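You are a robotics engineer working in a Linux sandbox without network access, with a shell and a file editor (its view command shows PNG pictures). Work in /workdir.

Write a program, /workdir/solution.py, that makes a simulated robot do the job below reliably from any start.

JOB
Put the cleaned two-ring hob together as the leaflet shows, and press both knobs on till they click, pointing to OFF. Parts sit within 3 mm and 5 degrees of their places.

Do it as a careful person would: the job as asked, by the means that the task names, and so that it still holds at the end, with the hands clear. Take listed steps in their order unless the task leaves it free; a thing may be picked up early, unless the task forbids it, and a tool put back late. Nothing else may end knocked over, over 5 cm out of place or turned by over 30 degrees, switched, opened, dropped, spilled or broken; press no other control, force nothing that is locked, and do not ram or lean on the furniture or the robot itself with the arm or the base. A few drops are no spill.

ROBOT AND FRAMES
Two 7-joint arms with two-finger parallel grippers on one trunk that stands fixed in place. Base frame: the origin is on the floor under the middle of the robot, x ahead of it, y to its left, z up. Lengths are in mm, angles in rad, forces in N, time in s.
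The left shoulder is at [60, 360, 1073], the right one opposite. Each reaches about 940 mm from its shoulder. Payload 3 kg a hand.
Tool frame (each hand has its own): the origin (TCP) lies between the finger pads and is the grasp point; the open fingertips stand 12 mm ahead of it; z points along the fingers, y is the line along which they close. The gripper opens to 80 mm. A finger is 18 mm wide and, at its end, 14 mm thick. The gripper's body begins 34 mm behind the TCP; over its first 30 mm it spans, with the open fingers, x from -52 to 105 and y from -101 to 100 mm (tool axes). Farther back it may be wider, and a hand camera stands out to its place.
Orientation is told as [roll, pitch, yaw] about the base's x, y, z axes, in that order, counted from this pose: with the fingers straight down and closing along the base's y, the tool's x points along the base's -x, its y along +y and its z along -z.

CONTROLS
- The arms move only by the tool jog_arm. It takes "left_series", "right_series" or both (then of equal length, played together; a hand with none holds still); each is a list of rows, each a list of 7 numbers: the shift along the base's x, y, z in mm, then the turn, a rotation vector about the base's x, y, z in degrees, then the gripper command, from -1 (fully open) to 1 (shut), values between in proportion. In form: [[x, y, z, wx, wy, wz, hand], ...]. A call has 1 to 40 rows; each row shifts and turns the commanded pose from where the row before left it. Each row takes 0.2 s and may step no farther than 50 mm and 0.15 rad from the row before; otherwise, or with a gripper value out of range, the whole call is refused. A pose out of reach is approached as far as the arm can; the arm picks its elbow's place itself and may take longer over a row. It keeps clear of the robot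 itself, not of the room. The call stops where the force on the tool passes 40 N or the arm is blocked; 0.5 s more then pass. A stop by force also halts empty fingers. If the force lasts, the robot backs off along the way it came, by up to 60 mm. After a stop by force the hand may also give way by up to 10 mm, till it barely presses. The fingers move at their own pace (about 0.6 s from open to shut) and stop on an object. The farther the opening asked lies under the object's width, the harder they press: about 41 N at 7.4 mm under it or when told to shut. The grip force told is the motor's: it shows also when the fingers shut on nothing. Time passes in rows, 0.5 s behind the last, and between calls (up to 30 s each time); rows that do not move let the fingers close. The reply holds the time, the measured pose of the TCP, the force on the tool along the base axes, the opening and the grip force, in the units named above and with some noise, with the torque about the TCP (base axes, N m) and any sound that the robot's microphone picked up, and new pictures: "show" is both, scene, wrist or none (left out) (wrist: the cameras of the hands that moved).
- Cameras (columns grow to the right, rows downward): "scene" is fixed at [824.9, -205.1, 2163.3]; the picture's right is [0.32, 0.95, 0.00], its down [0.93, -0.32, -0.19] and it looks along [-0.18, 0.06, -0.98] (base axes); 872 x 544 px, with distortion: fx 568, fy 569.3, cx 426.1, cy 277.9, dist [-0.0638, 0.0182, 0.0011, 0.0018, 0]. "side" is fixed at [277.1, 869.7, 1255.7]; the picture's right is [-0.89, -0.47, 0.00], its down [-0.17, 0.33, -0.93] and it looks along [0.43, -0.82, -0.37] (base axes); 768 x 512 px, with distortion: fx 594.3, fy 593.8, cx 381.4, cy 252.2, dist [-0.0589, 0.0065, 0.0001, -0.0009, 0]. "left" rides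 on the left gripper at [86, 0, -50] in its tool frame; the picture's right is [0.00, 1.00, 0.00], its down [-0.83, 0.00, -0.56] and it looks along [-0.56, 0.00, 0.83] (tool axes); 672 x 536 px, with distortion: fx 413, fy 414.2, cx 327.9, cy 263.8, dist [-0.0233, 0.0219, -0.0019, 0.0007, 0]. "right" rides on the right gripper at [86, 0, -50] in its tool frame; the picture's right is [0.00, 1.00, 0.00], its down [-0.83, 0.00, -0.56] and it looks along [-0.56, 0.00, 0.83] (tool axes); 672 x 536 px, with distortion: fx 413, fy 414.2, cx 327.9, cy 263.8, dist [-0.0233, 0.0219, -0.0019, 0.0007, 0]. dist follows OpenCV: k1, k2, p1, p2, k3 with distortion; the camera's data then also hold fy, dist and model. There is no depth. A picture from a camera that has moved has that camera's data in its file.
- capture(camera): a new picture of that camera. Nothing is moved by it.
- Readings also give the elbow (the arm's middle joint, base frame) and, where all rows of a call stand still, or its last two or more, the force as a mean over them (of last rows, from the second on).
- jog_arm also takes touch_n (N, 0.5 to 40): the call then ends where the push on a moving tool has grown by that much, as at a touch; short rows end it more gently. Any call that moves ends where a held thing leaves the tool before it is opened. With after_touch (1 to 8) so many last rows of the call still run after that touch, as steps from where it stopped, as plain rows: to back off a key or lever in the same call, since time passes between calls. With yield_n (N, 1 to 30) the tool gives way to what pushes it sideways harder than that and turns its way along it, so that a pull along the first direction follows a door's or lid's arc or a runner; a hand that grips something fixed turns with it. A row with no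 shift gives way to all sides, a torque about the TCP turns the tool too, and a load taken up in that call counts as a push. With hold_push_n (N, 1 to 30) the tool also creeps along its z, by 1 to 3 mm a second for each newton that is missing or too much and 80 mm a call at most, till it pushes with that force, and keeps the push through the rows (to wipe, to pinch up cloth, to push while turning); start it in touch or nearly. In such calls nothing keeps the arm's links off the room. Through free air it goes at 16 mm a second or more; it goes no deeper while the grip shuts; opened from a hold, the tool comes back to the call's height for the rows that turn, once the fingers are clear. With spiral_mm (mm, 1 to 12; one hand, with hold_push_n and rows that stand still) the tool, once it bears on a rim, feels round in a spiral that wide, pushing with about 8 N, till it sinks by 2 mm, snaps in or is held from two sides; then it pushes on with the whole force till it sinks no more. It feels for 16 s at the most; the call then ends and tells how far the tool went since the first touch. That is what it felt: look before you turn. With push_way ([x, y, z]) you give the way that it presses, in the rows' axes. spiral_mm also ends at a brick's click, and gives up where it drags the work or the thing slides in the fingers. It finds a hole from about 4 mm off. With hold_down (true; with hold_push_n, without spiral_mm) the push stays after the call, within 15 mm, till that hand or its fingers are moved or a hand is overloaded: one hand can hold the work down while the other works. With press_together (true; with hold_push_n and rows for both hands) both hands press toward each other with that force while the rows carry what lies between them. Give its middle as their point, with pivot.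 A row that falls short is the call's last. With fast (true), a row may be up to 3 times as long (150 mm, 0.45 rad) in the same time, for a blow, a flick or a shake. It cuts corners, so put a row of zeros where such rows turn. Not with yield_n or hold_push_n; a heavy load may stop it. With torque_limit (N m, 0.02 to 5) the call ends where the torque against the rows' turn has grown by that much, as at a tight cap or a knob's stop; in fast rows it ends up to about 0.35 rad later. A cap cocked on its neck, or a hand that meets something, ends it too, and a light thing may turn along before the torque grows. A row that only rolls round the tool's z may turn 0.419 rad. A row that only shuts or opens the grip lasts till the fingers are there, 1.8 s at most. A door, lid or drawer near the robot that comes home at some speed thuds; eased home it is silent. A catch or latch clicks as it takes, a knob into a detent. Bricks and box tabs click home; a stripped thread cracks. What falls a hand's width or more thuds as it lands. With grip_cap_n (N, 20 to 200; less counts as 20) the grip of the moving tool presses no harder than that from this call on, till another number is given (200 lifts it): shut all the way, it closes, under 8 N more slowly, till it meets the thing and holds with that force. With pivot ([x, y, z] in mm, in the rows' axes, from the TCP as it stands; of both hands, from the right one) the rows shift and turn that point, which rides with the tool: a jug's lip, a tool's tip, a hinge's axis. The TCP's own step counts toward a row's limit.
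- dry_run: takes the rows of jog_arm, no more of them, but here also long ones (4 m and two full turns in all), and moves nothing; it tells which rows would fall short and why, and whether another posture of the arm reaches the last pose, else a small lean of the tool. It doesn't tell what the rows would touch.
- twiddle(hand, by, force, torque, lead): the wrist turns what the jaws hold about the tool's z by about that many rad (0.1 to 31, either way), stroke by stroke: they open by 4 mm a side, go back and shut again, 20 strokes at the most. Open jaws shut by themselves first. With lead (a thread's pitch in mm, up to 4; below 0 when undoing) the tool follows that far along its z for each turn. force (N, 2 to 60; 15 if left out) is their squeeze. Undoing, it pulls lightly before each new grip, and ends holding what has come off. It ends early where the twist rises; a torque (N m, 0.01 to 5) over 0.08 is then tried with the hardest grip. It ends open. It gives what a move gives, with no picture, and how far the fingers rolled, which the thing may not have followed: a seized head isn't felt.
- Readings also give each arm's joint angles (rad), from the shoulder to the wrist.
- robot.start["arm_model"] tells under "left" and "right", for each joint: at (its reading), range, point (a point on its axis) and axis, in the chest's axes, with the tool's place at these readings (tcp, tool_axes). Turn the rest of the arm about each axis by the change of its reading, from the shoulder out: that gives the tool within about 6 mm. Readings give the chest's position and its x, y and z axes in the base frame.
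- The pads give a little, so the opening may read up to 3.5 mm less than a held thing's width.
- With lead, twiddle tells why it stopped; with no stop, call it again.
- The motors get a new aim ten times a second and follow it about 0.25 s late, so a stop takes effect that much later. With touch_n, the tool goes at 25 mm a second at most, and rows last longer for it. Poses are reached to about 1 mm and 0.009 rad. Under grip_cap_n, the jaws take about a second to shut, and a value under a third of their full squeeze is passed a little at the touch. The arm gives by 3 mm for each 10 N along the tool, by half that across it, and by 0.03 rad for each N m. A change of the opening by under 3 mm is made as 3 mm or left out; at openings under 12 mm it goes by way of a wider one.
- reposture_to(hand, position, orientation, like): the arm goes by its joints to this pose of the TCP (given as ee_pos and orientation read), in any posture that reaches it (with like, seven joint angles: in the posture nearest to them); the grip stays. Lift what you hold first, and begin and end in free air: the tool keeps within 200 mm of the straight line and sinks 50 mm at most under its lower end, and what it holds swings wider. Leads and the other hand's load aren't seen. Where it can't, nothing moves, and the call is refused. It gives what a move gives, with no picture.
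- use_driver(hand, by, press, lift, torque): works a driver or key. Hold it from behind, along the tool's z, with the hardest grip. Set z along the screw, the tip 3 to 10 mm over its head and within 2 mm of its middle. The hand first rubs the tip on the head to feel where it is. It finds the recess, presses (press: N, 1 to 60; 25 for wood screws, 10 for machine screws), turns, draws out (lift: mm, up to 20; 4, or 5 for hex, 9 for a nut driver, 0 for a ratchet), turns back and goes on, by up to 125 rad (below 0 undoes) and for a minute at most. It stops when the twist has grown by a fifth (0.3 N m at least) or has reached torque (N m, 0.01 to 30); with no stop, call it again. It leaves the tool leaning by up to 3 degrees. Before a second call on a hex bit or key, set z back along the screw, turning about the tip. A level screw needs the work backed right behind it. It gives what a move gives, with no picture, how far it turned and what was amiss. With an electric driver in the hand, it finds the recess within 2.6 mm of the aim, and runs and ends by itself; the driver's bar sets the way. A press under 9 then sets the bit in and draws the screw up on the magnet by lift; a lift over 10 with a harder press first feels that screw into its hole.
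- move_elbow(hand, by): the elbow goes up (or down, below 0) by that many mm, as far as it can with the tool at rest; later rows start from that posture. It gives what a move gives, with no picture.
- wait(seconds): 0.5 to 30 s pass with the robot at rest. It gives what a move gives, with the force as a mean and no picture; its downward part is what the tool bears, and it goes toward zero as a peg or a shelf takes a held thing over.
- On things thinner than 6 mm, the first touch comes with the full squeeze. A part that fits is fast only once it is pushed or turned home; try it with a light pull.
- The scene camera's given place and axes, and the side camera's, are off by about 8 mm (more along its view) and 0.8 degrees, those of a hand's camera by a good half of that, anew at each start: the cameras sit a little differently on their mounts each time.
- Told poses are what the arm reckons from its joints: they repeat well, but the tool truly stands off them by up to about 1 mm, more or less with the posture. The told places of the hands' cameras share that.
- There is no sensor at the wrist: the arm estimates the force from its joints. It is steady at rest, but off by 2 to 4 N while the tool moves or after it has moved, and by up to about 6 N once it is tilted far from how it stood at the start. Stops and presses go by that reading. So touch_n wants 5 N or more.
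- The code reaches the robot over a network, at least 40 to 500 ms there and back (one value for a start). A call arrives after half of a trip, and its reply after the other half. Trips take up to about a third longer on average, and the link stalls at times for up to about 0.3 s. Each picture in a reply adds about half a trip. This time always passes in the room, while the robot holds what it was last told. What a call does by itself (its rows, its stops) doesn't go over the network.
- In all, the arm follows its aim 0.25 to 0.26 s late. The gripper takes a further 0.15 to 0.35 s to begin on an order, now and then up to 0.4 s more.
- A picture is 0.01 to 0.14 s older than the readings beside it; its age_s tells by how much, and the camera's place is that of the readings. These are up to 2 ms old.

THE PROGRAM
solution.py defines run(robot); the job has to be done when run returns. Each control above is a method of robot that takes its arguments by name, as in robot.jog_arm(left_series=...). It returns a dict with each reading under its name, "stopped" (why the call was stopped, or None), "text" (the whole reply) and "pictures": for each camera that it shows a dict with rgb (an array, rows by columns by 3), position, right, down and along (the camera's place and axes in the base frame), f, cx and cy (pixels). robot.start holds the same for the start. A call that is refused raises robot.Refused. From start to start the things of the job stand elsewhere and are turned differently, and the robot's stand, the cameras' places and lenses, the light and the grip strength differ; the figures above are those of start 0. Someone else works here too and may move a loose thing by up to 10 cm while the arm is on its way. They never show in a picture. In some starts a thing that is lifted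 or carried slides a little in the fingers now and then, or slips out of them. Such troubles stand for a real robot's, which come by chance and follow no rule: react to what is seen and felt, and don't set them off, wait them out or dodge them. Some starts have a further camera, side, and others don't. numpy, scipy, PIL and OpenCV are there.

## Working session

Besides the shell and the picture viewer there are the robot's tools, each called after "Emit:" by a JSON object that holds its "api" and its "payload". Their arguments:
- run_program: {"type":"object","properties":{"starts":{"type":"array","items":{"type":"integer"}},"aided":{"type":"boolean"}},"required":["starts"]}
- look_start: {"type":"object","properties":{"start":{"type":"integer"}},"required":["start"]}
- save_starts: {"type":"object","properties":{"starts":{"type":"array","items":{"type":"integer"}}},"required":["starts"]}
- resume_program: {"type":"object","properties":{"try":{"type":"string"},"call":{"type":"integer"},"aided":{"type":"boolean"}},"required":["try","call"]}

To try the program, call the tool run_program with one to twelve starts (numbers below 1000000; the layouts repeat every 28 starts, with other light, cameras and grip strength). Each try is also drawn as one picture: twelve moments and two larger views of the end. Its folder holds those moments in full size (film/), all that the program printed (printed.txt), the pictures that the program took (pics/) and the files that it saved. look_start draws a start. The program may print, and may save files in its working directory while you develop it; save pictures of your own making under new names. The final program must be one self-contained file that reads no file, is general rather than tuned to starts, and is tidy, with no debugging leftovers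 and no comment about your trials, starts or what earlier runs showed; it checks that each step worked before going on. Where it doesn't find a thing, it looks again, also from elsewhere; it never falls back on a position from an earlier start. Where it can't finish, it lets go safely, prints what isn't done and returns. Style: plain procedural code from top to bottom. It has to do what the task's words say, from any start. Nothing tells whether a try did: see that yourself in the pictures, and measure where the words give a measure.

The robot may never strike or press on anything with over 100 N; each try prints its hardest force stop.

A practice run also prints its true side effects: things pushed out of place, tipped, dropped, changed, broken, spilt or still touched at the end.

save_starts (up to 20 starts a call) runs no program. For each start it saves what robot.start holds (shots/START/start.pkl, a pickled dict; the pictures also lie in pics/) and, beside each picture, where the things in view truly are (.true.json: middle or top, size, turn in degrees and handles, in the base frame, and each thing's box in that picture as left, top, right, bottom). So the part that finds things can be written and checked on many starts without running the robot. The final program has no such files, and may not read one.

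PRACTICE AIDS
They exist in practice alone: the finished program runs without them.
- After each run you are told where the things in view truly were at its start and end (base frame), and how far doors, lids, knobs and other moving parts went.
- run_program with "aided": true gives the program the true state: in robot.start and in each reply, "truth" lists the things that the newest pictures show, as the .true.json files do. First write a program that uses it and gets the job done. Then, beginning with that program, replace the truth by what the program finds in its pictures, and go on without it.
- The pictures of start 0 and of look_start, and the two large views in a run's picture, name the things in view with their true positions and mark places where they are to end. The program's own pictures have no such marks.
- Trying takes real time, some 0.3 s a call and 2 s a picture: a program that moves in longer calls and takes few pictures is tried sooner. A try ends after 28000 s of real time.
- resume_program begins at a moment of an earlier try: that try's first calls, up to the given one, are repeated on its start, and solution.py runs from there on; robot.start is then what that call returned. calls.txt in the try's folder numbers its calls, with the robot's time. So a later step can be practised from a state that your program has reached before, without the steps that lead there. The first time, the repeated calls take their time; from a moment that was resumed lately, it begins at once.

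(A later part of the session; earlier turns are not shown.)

Emit:
{"api": "run_program", "payload": {"starts": [1100,1101,1102,1103,1104,1105,1106,1107,1108,1109,1110,1111]}}

```text
start 1100: the program ran to its end; ended at 908 s after 372 calls; force stops 0; side effects: none; picture: runs/039_start1100/film.png
truly, at the start (base frame, mm): large drip pan middle [852.0, 302.0, 832.0], turned -91.0 degrees; large burner head middle [574.0, -613.0, 836.0], turned 95.0 degrees; large flame ring middle [694.0, 454.0, 832.0], turned -91.0 degrees; large burner cap middle [843.0, 501.0, 830.0], turned 76.0 degrees; large pan support middle [655.0, 299.0, 861.0], turned -91.0 degrees; small drip pan middle [814.0, -446.0, 832.0], turned 90.0 degrees; small burner head middle [600.0, 447.0, 836.0], turned -51.0 degrees; small flame ring middle [894.0, -599.0, 832.0], turned 170.0 degrees; small burner cap middle [598.0, -698.0, 830.0], turned 2.0 degrees; small pan support middle [644.0, -450.0, 856.0], turned -90.0 degrees; wok ring middle [851.0, -725.0, 834.0], turned 85.0 degrees; two-ring hob knob middle [929.0, 521.0, 837.0], turned 17.0 degrees; two-ring hob knob middle [711.0, -746.0, 834.0], turned 47.0 degrees; leaflet middle [898.0, -80.0, 1090.0], turned -90.0 degrees; two-ring hob middle [701.0, -90.0, 875.0], turned -90.0 degrees; drying mat middle [752.0, 368.0, 821.0], turned -91.0 degrees
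truly, at the end (base frame, mm): large drip pan middle [730.0, 49.0, 907.0], turned -151.0 degrees; large burner head middle [724.0, 51.0, 917.0], turned -90.0 degrees; large flame ring middle [729.0, 50.0, 931.0], turned -151.0 degrees; large burner cap middle [730.0, 50.0, 942.0], turned 76.0 degrees; large pan support middle [730.0, 50.0, 936.0], turned -180.0 degrees; small drip pan middle [729.0, -215.0, 907.0], turned 90.0 degrees; small burner head middle [725.0, -215.0, 917.0], turned -90.0 degrees; small flame ring middle [730.0, -215.0, 931.0], turned 167.0 degrees; small burner cap middle [729.0, -214.0, 942.0], turned 2.0 degrees; small pan support middle [730.0, -214.0, 931.0], turned 0.0 degrees; wok ring middle [730.0, 51.0, 976.0], turned 174.0 degrees; two-ring hob knob middle [601.0, -40.0, 915.0], turned -90.0 degrees; two-ring hob knob middle [601.0, -120.0, 915.0], turned -90.0 degrees; drying mat middle [752.0, 368.0, 821.0], turned -91.0 degrees; drying mat middle [750.0, -535.0, 821.0], turned -90.0 degrees
truly, parts that move: top left dish cupboard drawer slides from 0 (shut) to 308 (open) mm: 0 at the start, 0 to 0 on the way, 0 at the end; top right dish cupboard drawer slides from 0 (shut) to 308 (open) mm: 0 at the start, 0 to 0 on the way, 0 at the end; left dish cupboard door turns from 0 (shut) to 108 (open) degrees: 0 at the start, 0 to 0 on the way, 0 at the end
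large pan support: the large pan support has slipped out of the hand
small pan support: the small pan support has slipped out of the hand
The hob is put together.

start 1101: the program ran to its end; ended at 639 s after 309 calls; force stops 0; side effects: none; picture: runs/039_start1101/film.png
truly, at the start (base frame, mm): large drip pan middle [851.0, 255.0, 832.0], turned -90.0 degrees; large burner head middle [565.0, -628.0, 836.0], turned -168.0 degrees; large flame ring middle [909.0, 389.0, 832.0], turned 90.0 degrees; large burner cap middle [786.0, 405.0, 830.0], turned -90.0 degrees; large pan support middle [654.0, 250.0, 861.0], turned -90.0 degrees; small drip pan middle [831.0, -505.0, 832.0], turned -90.0 degrees; small burner head middle [613.0, 415.0, 836.0], turned -72.0 degrees; small flame ring middle [688.0, -619.0, 832.0], turned 95.0 degrees; small burner cap middle [636.0, -742.0, 830.0], turned -55.0 degrees; small pan support middle [644.0, -500.0, 856.0], turned -90.0 degrees; wok ring middle [881.0, -690.0, 835.0], turned 91.0 degrees; two-ring hob knob middle [921.0, 478.0, 837.0], turned 160.0 degrees; two-ring hob knob middle [654.0, -827.0, 834.0], turned 2.0 degrees; drying mat middle [750.0, 320.0, 821.0], turned -90.0 degrees; leaflet middle [898.0, -130.0, 1090.0], turned -90.0 degrees; two-ring hob middle [701.0, -140.0, 875.0], turned -90.0 degrees
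truly, at the end (base frame, mm): large drip pan middle [728.0, -1.0, 907.0], turned -150.0 degrees; large burner head middle [725.0, 0.0, 917.0], turned -90.0 degrees; large flame ring middle [729.0, 1.0, 931.0], turned 90.0 degrees; large burner cap middle [729.0, 0.0, 942.0], turned -90.0 degrees; large pan support middle [729.0, -1.0, 936.0], turned -180.0 degrees; small drip pan middle [729.0, -265.0, 907.0], turned -45.0 degrees; small burner head middle [725.0, -265.0, 917.0], turned -89.0 degrees; small burner cap middle [730.0, -265.0, 942.0], turned -55.0 degrees; small pan support middle [730.0, -265.0, 931.0], turned 180.0 degrees; wok ring middle [729.0, 0.0, 976.0], turned 90.0 degrees; two-ring hob knob middle [601.0, -90.0, 915.0], turned -90.0 degrees; two-ring hob knob middle [601.0, -170.0, 915.0], turned -90.0 degrees; drying mat middle [751.0, 319.0, 821.0], turned -90.0 degrees; drying mat middle [750.0, -585.0, 821.0], turned -90.0 degrees; two-ring hob middle [701.0, -140.0, 875.0], turned -90.0 degrees
truly, parts that move: top left dish cupboard drawer slides from 0 (shut) to 308 (open) mm: 0 at the start, 0 to 0 on the way, 0 at the end; top right dish cupboard drawer slides from 0 (shut) to 308 (open) mm: 0 at the start, 0 to 0 on the way, 0 at the end; right dish cupboard door turns from 0 (shut) to 108 (open) degrees: 0 at the start, 0 to 0 on the way, 0 at the end
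The hob is put together.

start 1102: the program ran to its end; ended at 646 s after 309 calls; force stops 0; side effects: none; picture: runs/039_start1102/film.png
truly, at the start (base frame, mm): large drip pan middle [851.0, 205.0, 832.0], turned -90.0 degrees; large burner head middle [599.0, -705.0, 836.0], turned -51.0 degrees; large flame ring middle [685.0, 408.0, 832.0], turned -85.0 degrees; large burner cap middle [775.0, 408.0, 830.0], turned 13.0 degrees; large pan support middle [654.0, 200.0, 861.0], turned -90.0 degrees; small drip pan middle [834.0, -564.0, 832.0], turned -91.0 degrees; small burner head middle [601.0, 389.0, 836.0], turned 92.0 degrees; small flame ring middle [742.0, -683.0, 832.0], turned 2.0 degrees; small burner cap middle [743.0, -849.0, 827.0], turned -61.0 degrees; small pan support middle [647.0, -557.0, 856.0], turned -91.0 degrees; wok ring middle [863.0, -725.0, 835.0], turned -1.0 degrees; two-ring hob knob middle [923.0, 428.0, 837.0], turned 170.0 degrees; two-ring hob knob middle [613.0, -858.0, 834.0], turned -159.0 degrees; leaflet middle [898.0, -180.0, 1090.0], turned -90.0 degrees; two-ring hob middle [701.0, -190.0, 875.0], turned -90.0 degrees; drying mat middle [750.0, 270.0, 821.0], turned -90.0 degrees
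truly, at the end (base frame, mm): large drip pan middle [730.0, -50.0, 907.0], turned -150.0 degrees; large burner head middle [724.0, -49.0, 917.0], turned -90.0 degrees; large flame ring middle [729.0, -50.0, 931.0], turned -86.0 degrees; large burner cap middle [729.0, -51.0, 942.0], turned 13.0 degrees; large pan support middle [730.0, -50.0, 936.0], turned -180.0 degrees; small drip pan middle [730.0, -315.0, 907.0], turned -46.0 degrees; small burner head middle [724.0, -315.0, 917.0], turned -90.0 degrees; small flame ring middle [730.0, -315.0, 931.0], turned 2.0 degrees; small burner cap middle [729.0, -316.0, 942.0], turned -31.0 degrees; small pan support middle [729.0, -315.0, 931.0], turned 180.0 degrees; wok ring middle [730.0, -50.0, 976.0], turned -60.0 degrees; two-ring hob knob middle [601.0, -140.0, 915.0], turned -90.0 degrees; two-ring hob knob middle [601.0, -220.0, 915.0], turned -90.0 degrees; two-ring hob middle [701.0, -190.0, 875.0], turned -90.0 degrees; drying mat middle [751.0, 270.0, 821.0], turned -90.0 degrees; drying mat middle [752.0, -643.0, 821.0], turned -91.0 degrees
truly, parts that move: top left dish cupboard drawer slides from 0 (shut) to 308 (open) mm: 0 at the start, 0 to 0 on the way, 0 at the end; top right dish cupboard drawer slides from 0 (shut) to 308 (open) mm: 0 at the start, 0 to 0 on the way, 0 at the end; right dish cupboard door turns from 0 (shut) to 108 (open) degrees: 0 at the start, 0 to 0 on the way, 0 at the end
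The hob is put together.

start 1103: the program ran to its end; ended at 620 s after 302 calls; force stops 0; side effects: none; picture: runs/039_start1103/film.png
truly, at the start (base frame, mm): large drip pan middle [851.0, 305.0, 832.0], turned -90.0 degrees; large burner head middle [597.0, -598.0, 836.0], turned -50.0 degrees; large flame ring middle [691.0, 455.0, 832.0], turned -90.0 degrees; large burner cap middle [786.0, 455.0, 830.0], turned -90.0 degrees; large pan support middle [654.0, 300.0, 861.0], turned -90.0 degrees; small drip pan middle [831.0, -455.0, 832.0], turned -90.0 degrees; small burner head middle [593.0, 481.0, 836.0], turned 7.0 degrees; small flame ring middle [751.0, -594.0, 832.0], turned 118.0 degrees; small burner cap middle [660.0, -750.0, 827.0], turned 63.0 degrees; small pan support middle [644.0, -450.0, 856.0], turned -90.0 degrees; wok ring middle [873.0, -665.0, 835.0], turned 91.0 degrees; two-ring hob knob middle [702.0, 519.0, 837.0], turned 97.0 degrees; two-ring hob knob middle [582.0, -748.0, 834.0], turned 121.0 degrees; two-ring hob middle [701.0, -90.0, 875.0], turned -90.0 degrees
truly, at the end (base frame, mm): large drip pan middle [731.0, 50.0, 907.0], turned -149.0 degrees; large burner head middle [724.0, 51.0, 917.0], turned -89.0 degrees; large flame ring middle [730.0, 50.0, 931.0], turned -150.0 degrees; large burner cap middle [729.0, 50.0, 942.0], turned -90.0 degrees; large pan support middle [729.0, 50.0, 936.0], turned -90.0 degrees; small drip pan middle [729.0, -215.0, 907.0], turned -74.0 degrees; small burner head middle [725.0, -215.0, 917.0], turned -90.0 degrees; small flame ring middle [729.0, -215.0, 931.0], turned 118.0 degrees; small burner cap middle [729.0, -215.0, 942.0], turned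 62.0 degrees; small pan support middle [730.0, -214.0, 931.0], turned 0.0 degrees; wok ring middle [729.0, 50.0, 976.0], turned 90.0 degrees; two-ring hob knob middle [601.0, -40.0, 915.0], turned -90.0 degrees; two-ring hob knob middle [601.0, -120.0, 915.0], turned -90.0 degrees; drying mat middle [750.0, 370.0, 821.0], turned -90.0 degrees; drying mat middle [750.0, -535.0, 821.0], turned -90.0 degrees
truly, parts that move: top left dish cupboard drawer slides from 0 (shut) to 308 (open) mm: 0 at the start, 0 to 0 on the way, 0 at the end; top right dish cupboard drawer slides from 0 (shut) to 308 (open) mm: 0 at the start, 0 to 0 on the way, 0 at the end; left dish cupboard door turns from 0 (shut) to 108 (open) degrees: 0 at the start, 0 to 0 on the way, 0 at the end; right dish cupboard door turns from 0 (shut) to 108 (open) degrees: 0 at the start, 0 to 0 on the way, 0 at the end
The hob is put together.

start 1104: the program ran to its end; ended at 757 s after 341 calls; force stops 0; side effects: none; picture: runs/039_start1104/film.png
truly, at the start (base frame, mm): large drip pan middle [851.0, 305.0, 832.0], turned -90.0 degrees; large burner head middle [654.0, -660.0, 836.0], turned -110.0 degrees; large flame ring middle [695.0, 508.0, 832.0], turned -156.0 degrees; large burner cap middle [846.0, 500.0, 830.0], turned 89.0 degrees; large pan support middle [654.0, 300.0, 861.0], turned -90.0 degrees; small drip pan middle [831.0, -455.0, 832.0], turned -90.0 degrees; small burner head middle [597.0, 447.0, 836.0], turned -50.0 degrees; small flame ring middle [729.0, -573.0, 832.0], turned -60.0 degrees; small burner cap middle [660.0, -778.0, 827.0], turned 58.0 degrees; small pan support middle [644.0, -450.0, 856.0], turned -90.0 degrees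; wok ring middle [869.0, -620.0, 835.0], turned -83.0 degrees; two-ring hob knob middle [917.0, 428.0, 837.0], turned -74.0 degrees; two-ring hob knob middle [737.0, -771.0, 834.0], turned -96.0 degrees; leaflet middle [898.0, -80.0, 1090.0], turned -90.0 degrees; two-ring hob middle [701.0, -90.0, 875.0], turned -90.0 degrees; drying mat middle [750.0, 370.0, 821.0], turned -90.0 degrees
truly, at the end (base frame, mm): large drip pan middle [729.0, 50.0, 907.0], turned -150.0 degrees; large burner head middle [725.0, 50.0, 917.0], turned -91.0 degrees; large flame ring middle [729.0, 49.0, 931.0], turned -179.0 degrees; large burner cap middle [730.0, 50.0, 942.0], turned 89.0 degrees; large pan support middle [730.0, 51.0, 936.0], turned 0.0 degrees; small drip pan middle [730.0, -215.0, 907.0], turned -45.0 degrees; small burner head middle [725.0, -215.0, 917.0], turned -90.0 degrees; small flame ring middle [729.0, -215.0, 931.0], turned -45.0 degrees; small burner cap middle [730.0, -216.0, 942.0], turned 58.0 degrees; small pan support middle [729.0, -216.0, 931.0], turned 180.0 degrees; wok ring middle [729.0, 51.0, 976.0], turned -83.0 degrees; two-ring hob knob middle [601.0, -40.0, 915.0], turned -90.0 degrees; two-ring hob knob middle [601.0, -120.0, 915.0], turned -90.0 degrees; drying mat middle [750.0, 370.0, 821.0], turned -90.0 degrees; drying mat middle [750.0, -535.0, 821.0], turned -90.0 degrees
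truly, parts that move: top left dish cupboard drawer slides from 0 (shut) to 308 (open) mm: 0 at the start, 0 to 0 on the way, 0 at the end; top right dish cupboard drawer slides from 0 (shut) to 308 (open) mm: 0 at the start, 0 to 0 on the way, 0 at the end; left dish cupboard door turns from 0 (shut) to 108 (open) degrees: 0 at the start, 0 to 0 on the way, 0 at the end; right dish cupboard door turns from 0 (shut) to 108 (open) degrees: 0 at the start, 0 to 0 on the way, 0 at the end
small burner head: the small burner head has slipped out of the hand
The hob is put together.

start 1105: the program ran to its end; ended at 719 s after 297 calls; force stops 0; side effects: none; picture: runs/039_start1105/film.png
truly, at the start (base frame, mm): large drip pan middle [851.0, 305.0, 832.0], turned -90.0 degrees; large burner head middle [613.0, -787.0, 833.0], turned 7.0 degrees; large flame ring middle [691.0, 455.0, 832.0], turned -90.0 degrees; large burner cap middle [786.0, 455.0, 830.0], turned -90.0 degrees; large pan support middle [654.0, 300.0, 861.0], turned -90.0 degrees; small drip pan middle [831.0, -455.0, 832.0], turned -90.0 degrees; small burner head middle [562.0, 493.0, 836.0], turned -180.0 degrees; small flame ring middle [705.0, -615.0, 832.0], turned 81.0 degrees; small burner cap middle [723.0, -695.0, 830.0], turned -49.0 degrees; small pan support middle [644.0, -450.0, 856.0], turned -90.0 degrees; wok ring middle [849.0, -704.0, 835.0], turned 11.0 degrees; two-ring hob knob middle [618.0, 479.0, 837.0], turned -179.0 degrees; two-ring hob knob middle [572.0, -706.0, 837.0], turned -160.0 degrees; two-ring hob middle [701.0, -90.0, 875.0], turned -90.0 degrees; leaflet middle [898.0, -80.0, 1090.0], turned -90.0 degrees
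truly, at the end (base frame, mm): large drip pan middle [730.0, 49.0, 907.0], turned -149.0 degrees; large burner head middle [724.0, 50.0, 917.0], turned -90.0 degrees; large flame ring middle [729.0, 50.0, 931.0], turned -15.0 degrees; large burner cap middle [729.0, 50.0, 942.0], turned -90.0 degrees; large pan support middle [730.0, 50.0, 936.0], turned -180.0 degrees; small drip pan middle [729.0, -215.0, 907.0], turned -74.0 degrees; small burner head middle [725.0, -215.0, 917.0], turned -90.0 degrees; small flame ring middle [729.0, -215.0, 931.0], turned 96.0 degrees; small burner cap middle [729.0, -216.0, 942.0], turned -50.0 degrees; small pan support middle [730.0, -215.0, 931.0], turned -90.0 degrees; wok ring middle [729.0, 50.0, 976.0], turned 11.0 degrees; two-ring hob knob middle [601.0, -40.0, 915.0], turned -90.0 degrees; two-ring hob knob middle [601.0, -120.0, 915.0], turned -90.0 degrees; drying mat middle [750.0, 370.0, 821.0], turned -90.0 degrees; drying mat middle [750.0, -535.0, 821.0], turned -90.0 degrees
truly, parts that move: top left dish cupboard drawer slides from 0 (shut) to 308 (open) mm: 0 at the start, 0 to 0 on the way, 0 at the end; top right dish cupboard drawer slides from 0 (shut) to 308 (open) mm: 0 at the start, 0 to 0 on the way, 0 at the end; right dish cupboard door turns from 0 (shut) to 108 (open) degrees: 0 at the start, 0 to 0 on the way, 0 at the end; left dish cupboard door turns from 0 (shut) to 108 (open) degrees: 0 at the start, 0 to 0 on the way, 0 at the end
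The hob is put together.

start 1106: the program ran to its end; ended at 666 s after 312 calls; force stops 0; side effects: none; picture: runs/039_start1106/film.png
truly, at the start (base frame, mm): large drip pan middle [851.0, 305.0, 832.0], turned -90.0 degrees; large burner head middle [757.0, -764.0, 833.0], turned 172.0 degrees; large flame ring middle [691.0, 455.0, 832.0], turned -90.0 degrees; large burner cap middle [797.0, 443.0, 830.0], turned 171.0 degrees; large pan support middle [654.0, 300.0, 861.0], turned -90.0 degrees; small drip pan middle [831.0, -455.0, 832.0], turned -90.0 degrees; small burner head middle [597.0, 447.0, 836.0], turned -50.0 degrees; small flame ring middle [649.0, -691.0, 832.0], turned 179.0 degrees; small burner cap middle [563.0, -614.0, 830.0], turned -126.0 degrees; small pan support middle [644.0, -450.0, 856.0], turned -90.0 degrees; wok ring middle [848.0, -629.0, 835.0], turned -89.0 degrees; two-ring hob knob middle [841.0, 529.0, 837.0], turned 58.0 degrees; two-ring hob knob middle [563.0, -702.0, 837.0], turned 121.0 degrees; leaflet middle [898.0, -80.0, 1090.0], turned -90.0 degrees; two-ring hob middle [701.0, -90.0, 875.0], turned -90.0 degrees; drying mat middle [750.0, 370.0, 821.0], turned -90.0 degrees
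truly, at the end (base frame, mm): large drip pan middle [729.0, 49.0, 907.0], turned -150.0 degrees; large burner head middle [724.0, 49.0, 917.0], turned -90.0 degrees; large flame ring middle [729.0, 50.0, 931.0], turned -60.0 degrees; large burner cap middle [730.0, 50.0, 942.0], turned 171.0 degrees; large pan support middle [730.0, 50.0, 936.0], turned -90.0 degrees; small drip pan middle [728.0, -215.0, 907.0], turned -45.0 degrees; small burner head middle [724.0, -215.0, 917.0], turned -90.0 degrees; small flame ring middle [729.0, -215.0, 931.0], turned 179.0 degrees; small burner cap middle [729.0, -215.0, 942.0], turned -141.0 degrees; small pan support middle [729.0, -215.0, 931.0], turned -90.0 degrees; wok ring middle [729.0, 51.0, 976.0], turned -60.0 degrees; two-ring hob knob middle [601.0, -40.0, 915.0], turned -90.0 degrees; two-ring hob knob middle [601.0, -120.0, 915.0], turned -89.0 degrees; drying mat middle [750.0, 370.0, 821.0], turned -90.0 degrees; drying mat middle [751.0, -534.0, 821.0], turned -90.0 degrees
truly, parts that move: top left dish cupboard drawer slides from 0 (shut) to 308 (open) mm: 0 at the start, 0 to 0 on the way, 0 at the end; top right dish cupboard drawer slides from 0 (shut) to 308 (open) mm: 0 at the start, 0 to 0 on the way, 0 at the end; left dish cupboard door turns from 0 (shut) to 108 (open) degrees: 0 at the start, 0 to 0 on the way, 0 at the end
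The hob is put together.

start 1107: the program ran to its end; ended at 649 s after 292 calls; force stops 0; side effects: none; picture: runs/039_start1107/film.png
truly, at the start (base frame, mm): large drip pan middle [848.0, 312.0, 832.0], turned -91.0 degrees; large burner head middle [594.0, -608.0, 836.0], turned -51.0 degrees; large flame ring middle [685.0, 502.0, 832.0], turned -136.0 degrees; large burner cap middle [782.0, 522.0, 830.0], turned 117.0 degrees; large pan support middle [634.0, 296.0, 861.0], turned 177.0 degrees; small drip pan middle [829.0, -468.0, 832.0], turned -91.0 degrees; small burner head middle [572.0, 520.0, 836.0], turned -75.0 degrees; small flame ring middle [849.0, -580.0, 832.0], turned 99.0 degrees; small burner cap middle [703.0, -747.0, 827.0], turned 1.0 degrees; small pan support middle [642.0, -460.0, 856.0], turned -91.0 degrees; wok ring middle [855.0, -693.0, 835.0], turned -6.0 degrees; two-ring hob knob middle [831.0, 434.0, 837.0], turned 1.0 degrees; two-ring hob knob middle [745.0, -577.0, 837.0], turned 123.0 degrees; two-ring hob middle [701.0, -90.0, 875.0], turned -90.0 degrees; leaflet middle [898.0, -80.0, 1090.0], turned -90.0 degrees; drying mat middle [748.0, 379.0, 821.0], turned -91.0 degrees
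truly, at the end (base frame, mm): large drip pan middle [729.0, 50.0, 907.0], turned -137.0 degrees; large burner head middle [724.0, 51.0, 917.0], turned -90.0 degrees; large flame ring middle [729.0, 50.0, 931.0], turned -136.0 degrees; large burner cap middle [730.0, 50.0, 942.0], turned 117.0 degrees; large pan support middle [730.0, 50.0, 936.0], turned 90.0 degrees; small drip pan middle [729.0, -216.0, 907.0], turned -74.0 degrees; small burner head middle [725.0, -215.0, 917.0], turned -90.0 degrees; small flame ring middle [731.0, -215.0, 931.0], turned 142.0 degrees; small burner cap middle [730.0, -215.0, 942.0], turned 1.0 degrees; small pan support middle [730.0, -216.0, 931.0], turned -180.0 degrees; wok ring middle [729.0, 50.0, 976.0], turned 8.0 degrees; two-ring hob knob middle [601.0, -40.0, 915.0], turned -90.0 degrees; two-ring hob knob middle [601.0, -120.0, 915.0], turned -90.0 degrees; drying mat middle [749.0, 379.0, 821.0], turned -91.0 degrees; drying mat middle [747.0, -547.0, 821.0], turned -91.0 degrees
truly, parts that move: top left dish cupboard drawer slides from 0 (shut) to 308 (open) mm: 0 at the start, 0 to 0 on the way, 0 at the end; top right dish cupboard drawer slides from 0 (shut) to 308 (open) mm: 0 at the start, 0 to 0 on the way, 0 at the end; left dish cupboard door turns from 0 (shut) to 108 (open) degrees: 0 at the start, 0 to 0 on the way, 0 at the end
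The hob is put together.

start 1108: the program ran to its end; ended at 707 s after 314 calls; force stops 0; side effects: none; picture: runs/039_start1108/film.png
truly, at the start (base frame, mm): large drip pan middle [851.0, 305.0, 832.0], turned -90.0 degrees; large burner head middle [674.0, -805.0, 833.0], turned 157.0 degrees; large flame ring middle [670.0, 487.0, 832.0], turned 61.0 degrees; large burner cap middle [782.0, 497.0, 830.0], turned 8.0 degrees; large pan support middle [654.0, 300.0, 861.0], turned -90.0 degrees; small drip pan middle [827.0, -481.0, 832.0], turned 25.0 degrees; small burner head middle [580.0, 489.0, 836.0], turned -38.0 degrees; small flame ring middle [640.0, -596.0, 832.0], turned 59.0 degrees; small burner cap middle [580.0, -736.0, 827.0], turned -5.0 degrees; small pan support middle [644.0, -450.0, 856.0], turned -90.0 degrees; wok ring middle [861.0, -687.0, 835.0], turned 124.0 degrees; two-ring hob knob middle [869.0, 503.0, 837.0], turned 11.0 degrees; two-ring hob knob middle [568.0, -576.0, 837.0], turned 8.0 degrees; two-ring hob middle [701.0, -90.0, 875.0], turned -90.0 degrees; drying mat middle [750.0, 370.0, 821.0], turned -90.0 degrees; leaflet middle [898.0, -80.0, 1090.0], turned -90.0 degrees
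truly, at the end (base frame, mm): large drip pan middle [730.0, 50.0, 907.0], turned -150.0 degrees; large burner head middle [724.0, 50.0, 917.0], turned -89.0 degrees; large flame ring middle [730.0, 50.0, 931.0], turned 61.0 degrees; large burner cap middle [729.0, 50.0, 942.0], turned 8.0 degrees; large pan support middle [729.0, 50.0, 936.0], turned -90.0 degrees; small drip pan middle [729.0, -215.0, 907.0], turned 87.0 degrees; small burner head middle [725.0, -215.0, 917.0], turned -90.0 degrees; small flame ring middle [730.0, -215.0, 931.0], turned -1.0 degrees; small burner cap middle [730.0, -215.0, 942.0], turned -6.0 degrees; small pan support middle [729.0, -214.0, 931.0], turned 0.0 degrees; wok ring middle [729.0, 49.0, 976.0], turned 124.0 degrees; two-ring hob knob middle [601.0, -40.0, 915.0], turned -90.0 degrees; two-ring hob knob middle [601.0, -120.0, 915.0], turned -90.0 degrees; drying mat middle [750.0, 370.0, 821.0], turned -90.0 degrees; drying mat middle [751.0, -535.0, 821.0], turned -90.0 degrees
truly, parts that move: top left dish cupboard drawer slides from 0 (shut) to 308 (open) mm: 0 at the start, 0 to 0 on the way, 0 at the end; top right dish cupboard drawer slides from 0 (shut) to 308 (open) mm: 0 at the start, 0 to 0 on the way, 0 at the end; right dish cupboard door turns from 0 (shut) to 108 (open) degrees: 0 at the start, 0 to 0 on the way, 0 at the end; left dish cupboard door turns from 0 (shut) to 108 (open) degrees: 0 at the start, 0 to 0 on the way, 0 at the end
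The hob is put together.

start 1109: the program ran to its end; ended at 698 s after 309 calls; force stops 0; side effects: none; picture: runs/039_start1109/film.png
truly, at the start (base frame, mm): large drip pan middle [841.0, 304.0, 832.0], turned -89.0 degrees; large burner head middle [706.0, -754.0, 833.0], turned 88.0 degrees; large flame ring middle [660.0, 490.0, 832.0], turned -40.0 degrees; large burner cap middle [781.0, 503.0, 830.0], turned -79.0 degrees; large pan support middle [644.0, 295.0, 861.0], turned -89.0 degrees; small drip pan middle [853.0, -467.0, 832.0], turned 174.0 degrees; small burner head middle [555.0, 473.0, 836.0], turned 133.0 degrees; small flame ring middle [684.0, -614.0, 832.0], turned -1.0 degrees; small burner cap middle [595.0, -746.0, 827.0], turned -38.0 degrees; small pan support middle [644.0, -450.0, 856.0], turned -90.0 degrees; wok ring middle [833.0, -713.0, 835.0], turned 175.0 degrees; two-ring hob knob middle [864.0, 481.0, 837.0], turned 168.0 degrees; two-ring hob knob middle [558.0, -648.0, 837.0], turned 122.0 degrees; drying mat middle [739.0, 367.0, 821.0], turned -89.0 degrees; two-ring hob middle [701.0, -90.0, 875.0], turned -90.0 degrees; leaflet middle [898.0, -80.0, 1090.0], turned -90.0 degrees
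truly, at the end (base frame, mm): large drip pan middle [729.0, 49.0, 907.0], turned -149.0 degrees; large burner head middle [724.0, 49.0, 917.0], turned -89.0 degrees; large flame ring middle [729.0, 50.0, 931.0], turned -40.0 degrees; large burner cap middle [729.0, 50.0, 942.0], turned -79.0 degrees; large pan support middle [729.0, 50.0, 936.0], turned -90.0 degrees; small drip pan middle [730.0, -216.0, 907.0], turned -156.0 degrees; small burner head middle [725.0, -215.0, 917.0], turned -90.0 degrees; small flame ring middle [730.0, -215.0, 931.0], turned -31.0 degrees; small burner cap middle [730.0, -215.0, 942.0], turned -38.0 degrees; small pan support middle [729.0, -215.0, 931.0], turned -90.0 degrees; wok ring middle [729.0, 50.0, 976.0], turned -171.0 degrees; two-ring hob knob middle [601.0, -40.0, 915.0], turned -90.0 degrees; two-ring hob knob middle [601.0, -120.0, 915.0], turned -90.0 degrees; drying mat middle [739.0, 366.0, 821.0], turned -89.0 degrees; drying mat middle [750.0, -534.0, 821.0], turned -90.0 degrees
truly, parts that move: top left dish cupboard drawer slides from 0 (shut) to 308 (open) mm: 0 at the start, 0 to 0 on the way, 0 at the end; top right dish cupboard drawer slides from 0 (shut) to 308 (open) mm: 0 at the start, 0 to 0 on the way, 0 at the end; left dish cupboard door turns from 0 (shut) to 108 (open) degrees: 0 at the start, 0 to 0 on the way, 0 at the end; right dish cupboard door turns from 0 (shut) to 108 (open) degrees: 0 at the start, 0 to 0 on the way, 0 at the end
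The hob is put together.

start 1110: the program ran to its end; ended at 636 s after 299 calls; force stops 0; side effects: none; picture: runs/039_start1110/film.png
truly, at the start (base frame, mm): large drip pan middle [851.0, 305.0, 832.0], turned -90.0 degrees; large burner head middle [589.0, -790.0, 833.0], turned 100.0 degrees; large flame ring middle [694.0, 499.0, 832.0], turned -54.0 degrees; large burner cap middle [838.0, 519.0, 830.0], turned 87.0 degrees; large pan support middle [654.0, 300.0, 861.0], turned -90.0 degrees; small drip pan middle [831.0, -455.0, 832.0], turned -90.0 degrees; small burner head middle [569.0, 477.0, 836.0], turned -172.0 degrees; small flame ring middle [703.0, -685.0, 832.0], turned 144.0 degrees; small burner cap middle [694.0, -772.0, 827.0], turned 5.0 degrees; small pan support middle [644.0, -450.0, 856.0], turned -90.0 degrees; wok ring middle [831.0, -615.0, 835.0], turned 88.0 degrees; two-ring hob knob middle [823.0, 446.0, 837.0], turned -123.0 degrees; two-ring hob knob middle [670.0, -613.0, 837.0], turned 78.0 degrees; two-ring hob middle [701.0, -90.0, 875.0], turned -90.0 degrees; leaflet middle [898.0, -80.0, 1090.0], turned -90.0 degrees; drying mat middle [750.0, 370.0, 821.0], turned -90.0 degrees
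truly, at the end (base frame, mm): large drip pan middle [729.0, 49.0, 907.0], turned -150.0 degrees; large burner head middle [724.0, 50.0, 917.0], turned -90.0 degrees; large flame ring middle [729.0, 49.0, 931.0], turned -54.0 degrees; large burner cap middle [729.0, 50.0, 942.0], turned 72.0 degrees; large pan support middle [729.0, 50.0, 936.0], turned -90.0 degrees; small drip pan middle [729.0, -215.0, 907.0], turned -45.0 degrees; small burner head middle [724.0, -215.0, 917.0], turned -90.0 degrees; small flame ring middle [729.0, -215.0, 931.0], turned 144.0 degrees; small burner cap middle [729.0, -215.0, 942.0], turned 5.0 degrees; small pan support middle [730.0, -215.0, 931.0], turned -90.0 degrees; wok ring middle [729.0, 49.0, 976.0], turned 148.0 degrees; two-ring hob knob middle [601.0, -40.0, 915.0], turned -90.0 degrees; two-ring hob knob middle [601.0, -120.0, 915.0], turned -90.0 degrees; drying mat middle [751.0, 370.0, 821.0], turned -90.0 degrees; drying mat middle [751.0, -534.0, 821.0], turned -90.0 degrees
truly, parts that move: top left dish cupboard drawer slides from 0 (shut) to 308 (open) mm: 0 at the start, 0 to 0 on the way, 0 at the end; top right dish cupboard drawer slides from 0 (shut) to 308 (open) mm: 0 at the start, 0 to 0 on the way, 0 at the end; right dish cupboard door turns from 0 (shut) to 108 (open) degrees: 0 at the start, 0 to 0 on the way, 0 at the end; left dish cupboard door turns from 0 (shut) to 108 (open) degrees: 0 at the start, 0 to 0 on the way, 0 at the end
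The hob is put together.

start 1111: the program ran to its end; ended at 661 s after 292 calls; force stops 0; side effects: none; picture: runs/039_start1111/film.png
truly, at the start (base frame, mm): large drip pan middle [851.0, 205.0, 832.0], turned -90.0 degrees; large burner head middle [597.0, -698.0, 836.0], turned -50.0 degrees; large flame ring middle [691.0, 355.0, 832.0], turned -90.0 degrees; large burner cap middle [783.0, 387.0, 830.0], turned 176.0 degrees; large pan support middle [654.0, 200.0, 861.0], turned -90.0 degrees; small drip pan middle [831.0, -555.0, 832.0], turned -90.0 degrees; small burner head middle [610.0, 371.0, 836.0], turned 7.0 degrees; small flame ring middle [581.0, -791.0, 832.0], turned -20.0 degrees; small burner cap middle [695.0, -683.0, 830.0], turned -92.0 degrees; small pan support middle [660.0, -558.0, 856.0], turned 96.0 degrees; wok ring middle [863.0, -757.0, 835.0], turned 19.0 degrees; two-ring hob knob middle [861.0, 375.0, 837.0], turned 78.0 degrees; two-ring hob knob middle [652.0, -798.0, 837.0], turned 136.0 degrees; two-ring hob middle [701.0, -190.0, 875.0], turned -90.0 degrees; drying mat middle [750.0, 270.0, 821.0], turned -90.0 degrees; leaflet middle [898.0, -180.0, 1090.0], turned -90.0 degrees
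truly, at the end (base frame, mm): large drip pan middle [730.0, -51.0, 907.0], turned -150.0 degrees; large burner head middle [724.0, -50.0, 917.0], turned -90.0 degrees; large flame ring middle [730.0, -51.0, 931.0], turned -60.0 degrees; large burner cap middle [730.0, -50.0, 942.0], turned -154.0 degrees; large pan support middle [729.0, -50.0, 936.0], turned -90.0 degrees; small drip pan middle [729.0, -314.0, 907.0], turned -45.0 degrees; small burner head middle [725.0, -315.0, 917.0], turned -90.0 degrees; small flame ring middle [730.0, -315.0, 931.0], turned -20.0 degrees; small burner cap middle [729.0, -315.0, 942.0], turned -168.0 degrees; small pan support middle [730.0, -315.0, 931.0], turned 90.0 degrees; wok ring middle [730.0, -50.0, 976.0], turned 108.0 degrees; two-ring hob knob middle [601.0, -140.0, 915.0], turned -90.0 degrees; two-ring hob knob middle [601.0, -220.0, 915.0], turned -90.0 degrees; two-ring hob middle [701.0, -190.0, 875.0], turned -90.0 degrees; drying mat middle [750.0, 270.0, 821.0], turned -90.0 degrees; drying mat middle [750.0, -635.0, 821.0], turned -90.0 degrees
truly, parts that move: top left dish cupboard drawer slides from 0 (shut) to 308 (open) mm: 0 at the start, 0 to 0 on the way, 0 at the end; top right dish cupboard drawer slides from 0 (shut) to 308 (open) mm: 0 at the start, 0 to 0 on the way, 0 at the end
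The hob is put together.
```

View /workdir/runs/039_start1101/film.png

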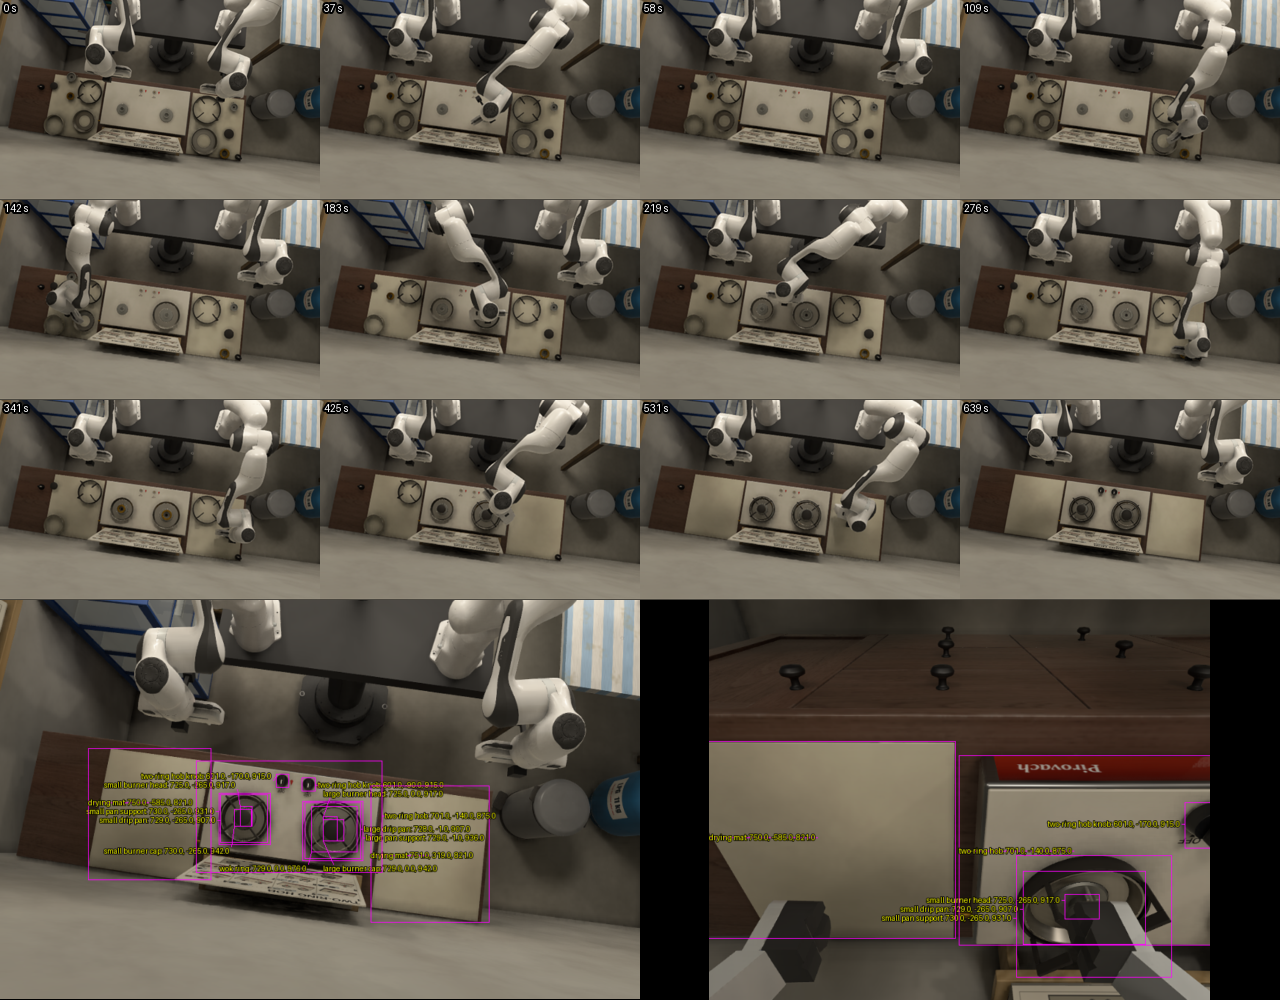

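View /workdir/runs/039_start1100/film.png

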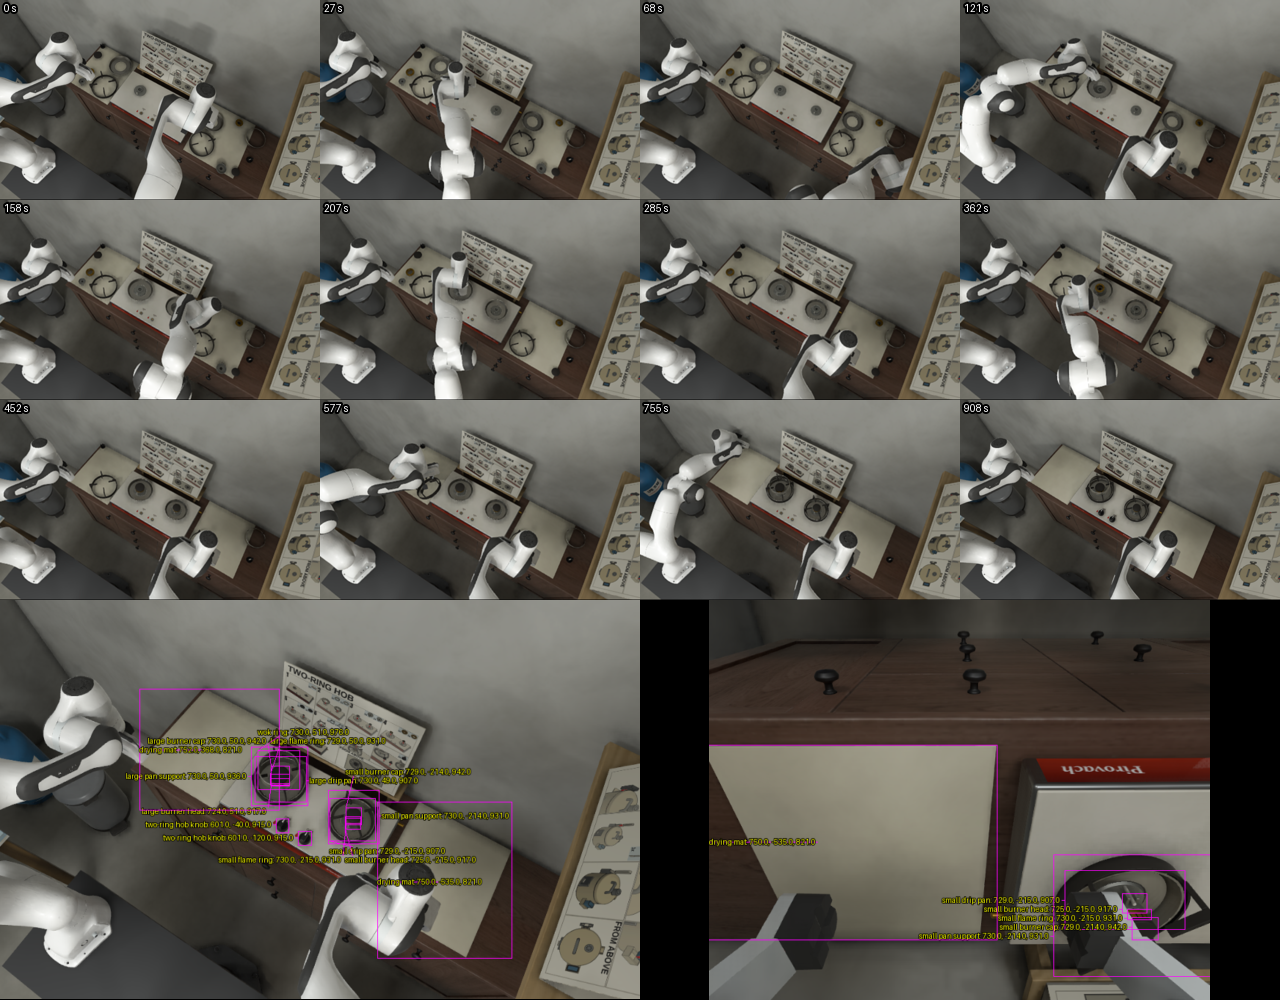

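```bash
cd /workdir; ls runs/039_start1101/pics | tail -12; df -h . | tail -1
```

```text
339_right.json
339_right.png
341_right.json
341_right.png
343_right.json
343_right.png
345_right.json
345_right.png
348_right.json
348_right.png
350_right.json
350_right.png
/dev/vda        252G   11G   72G  13% /
```

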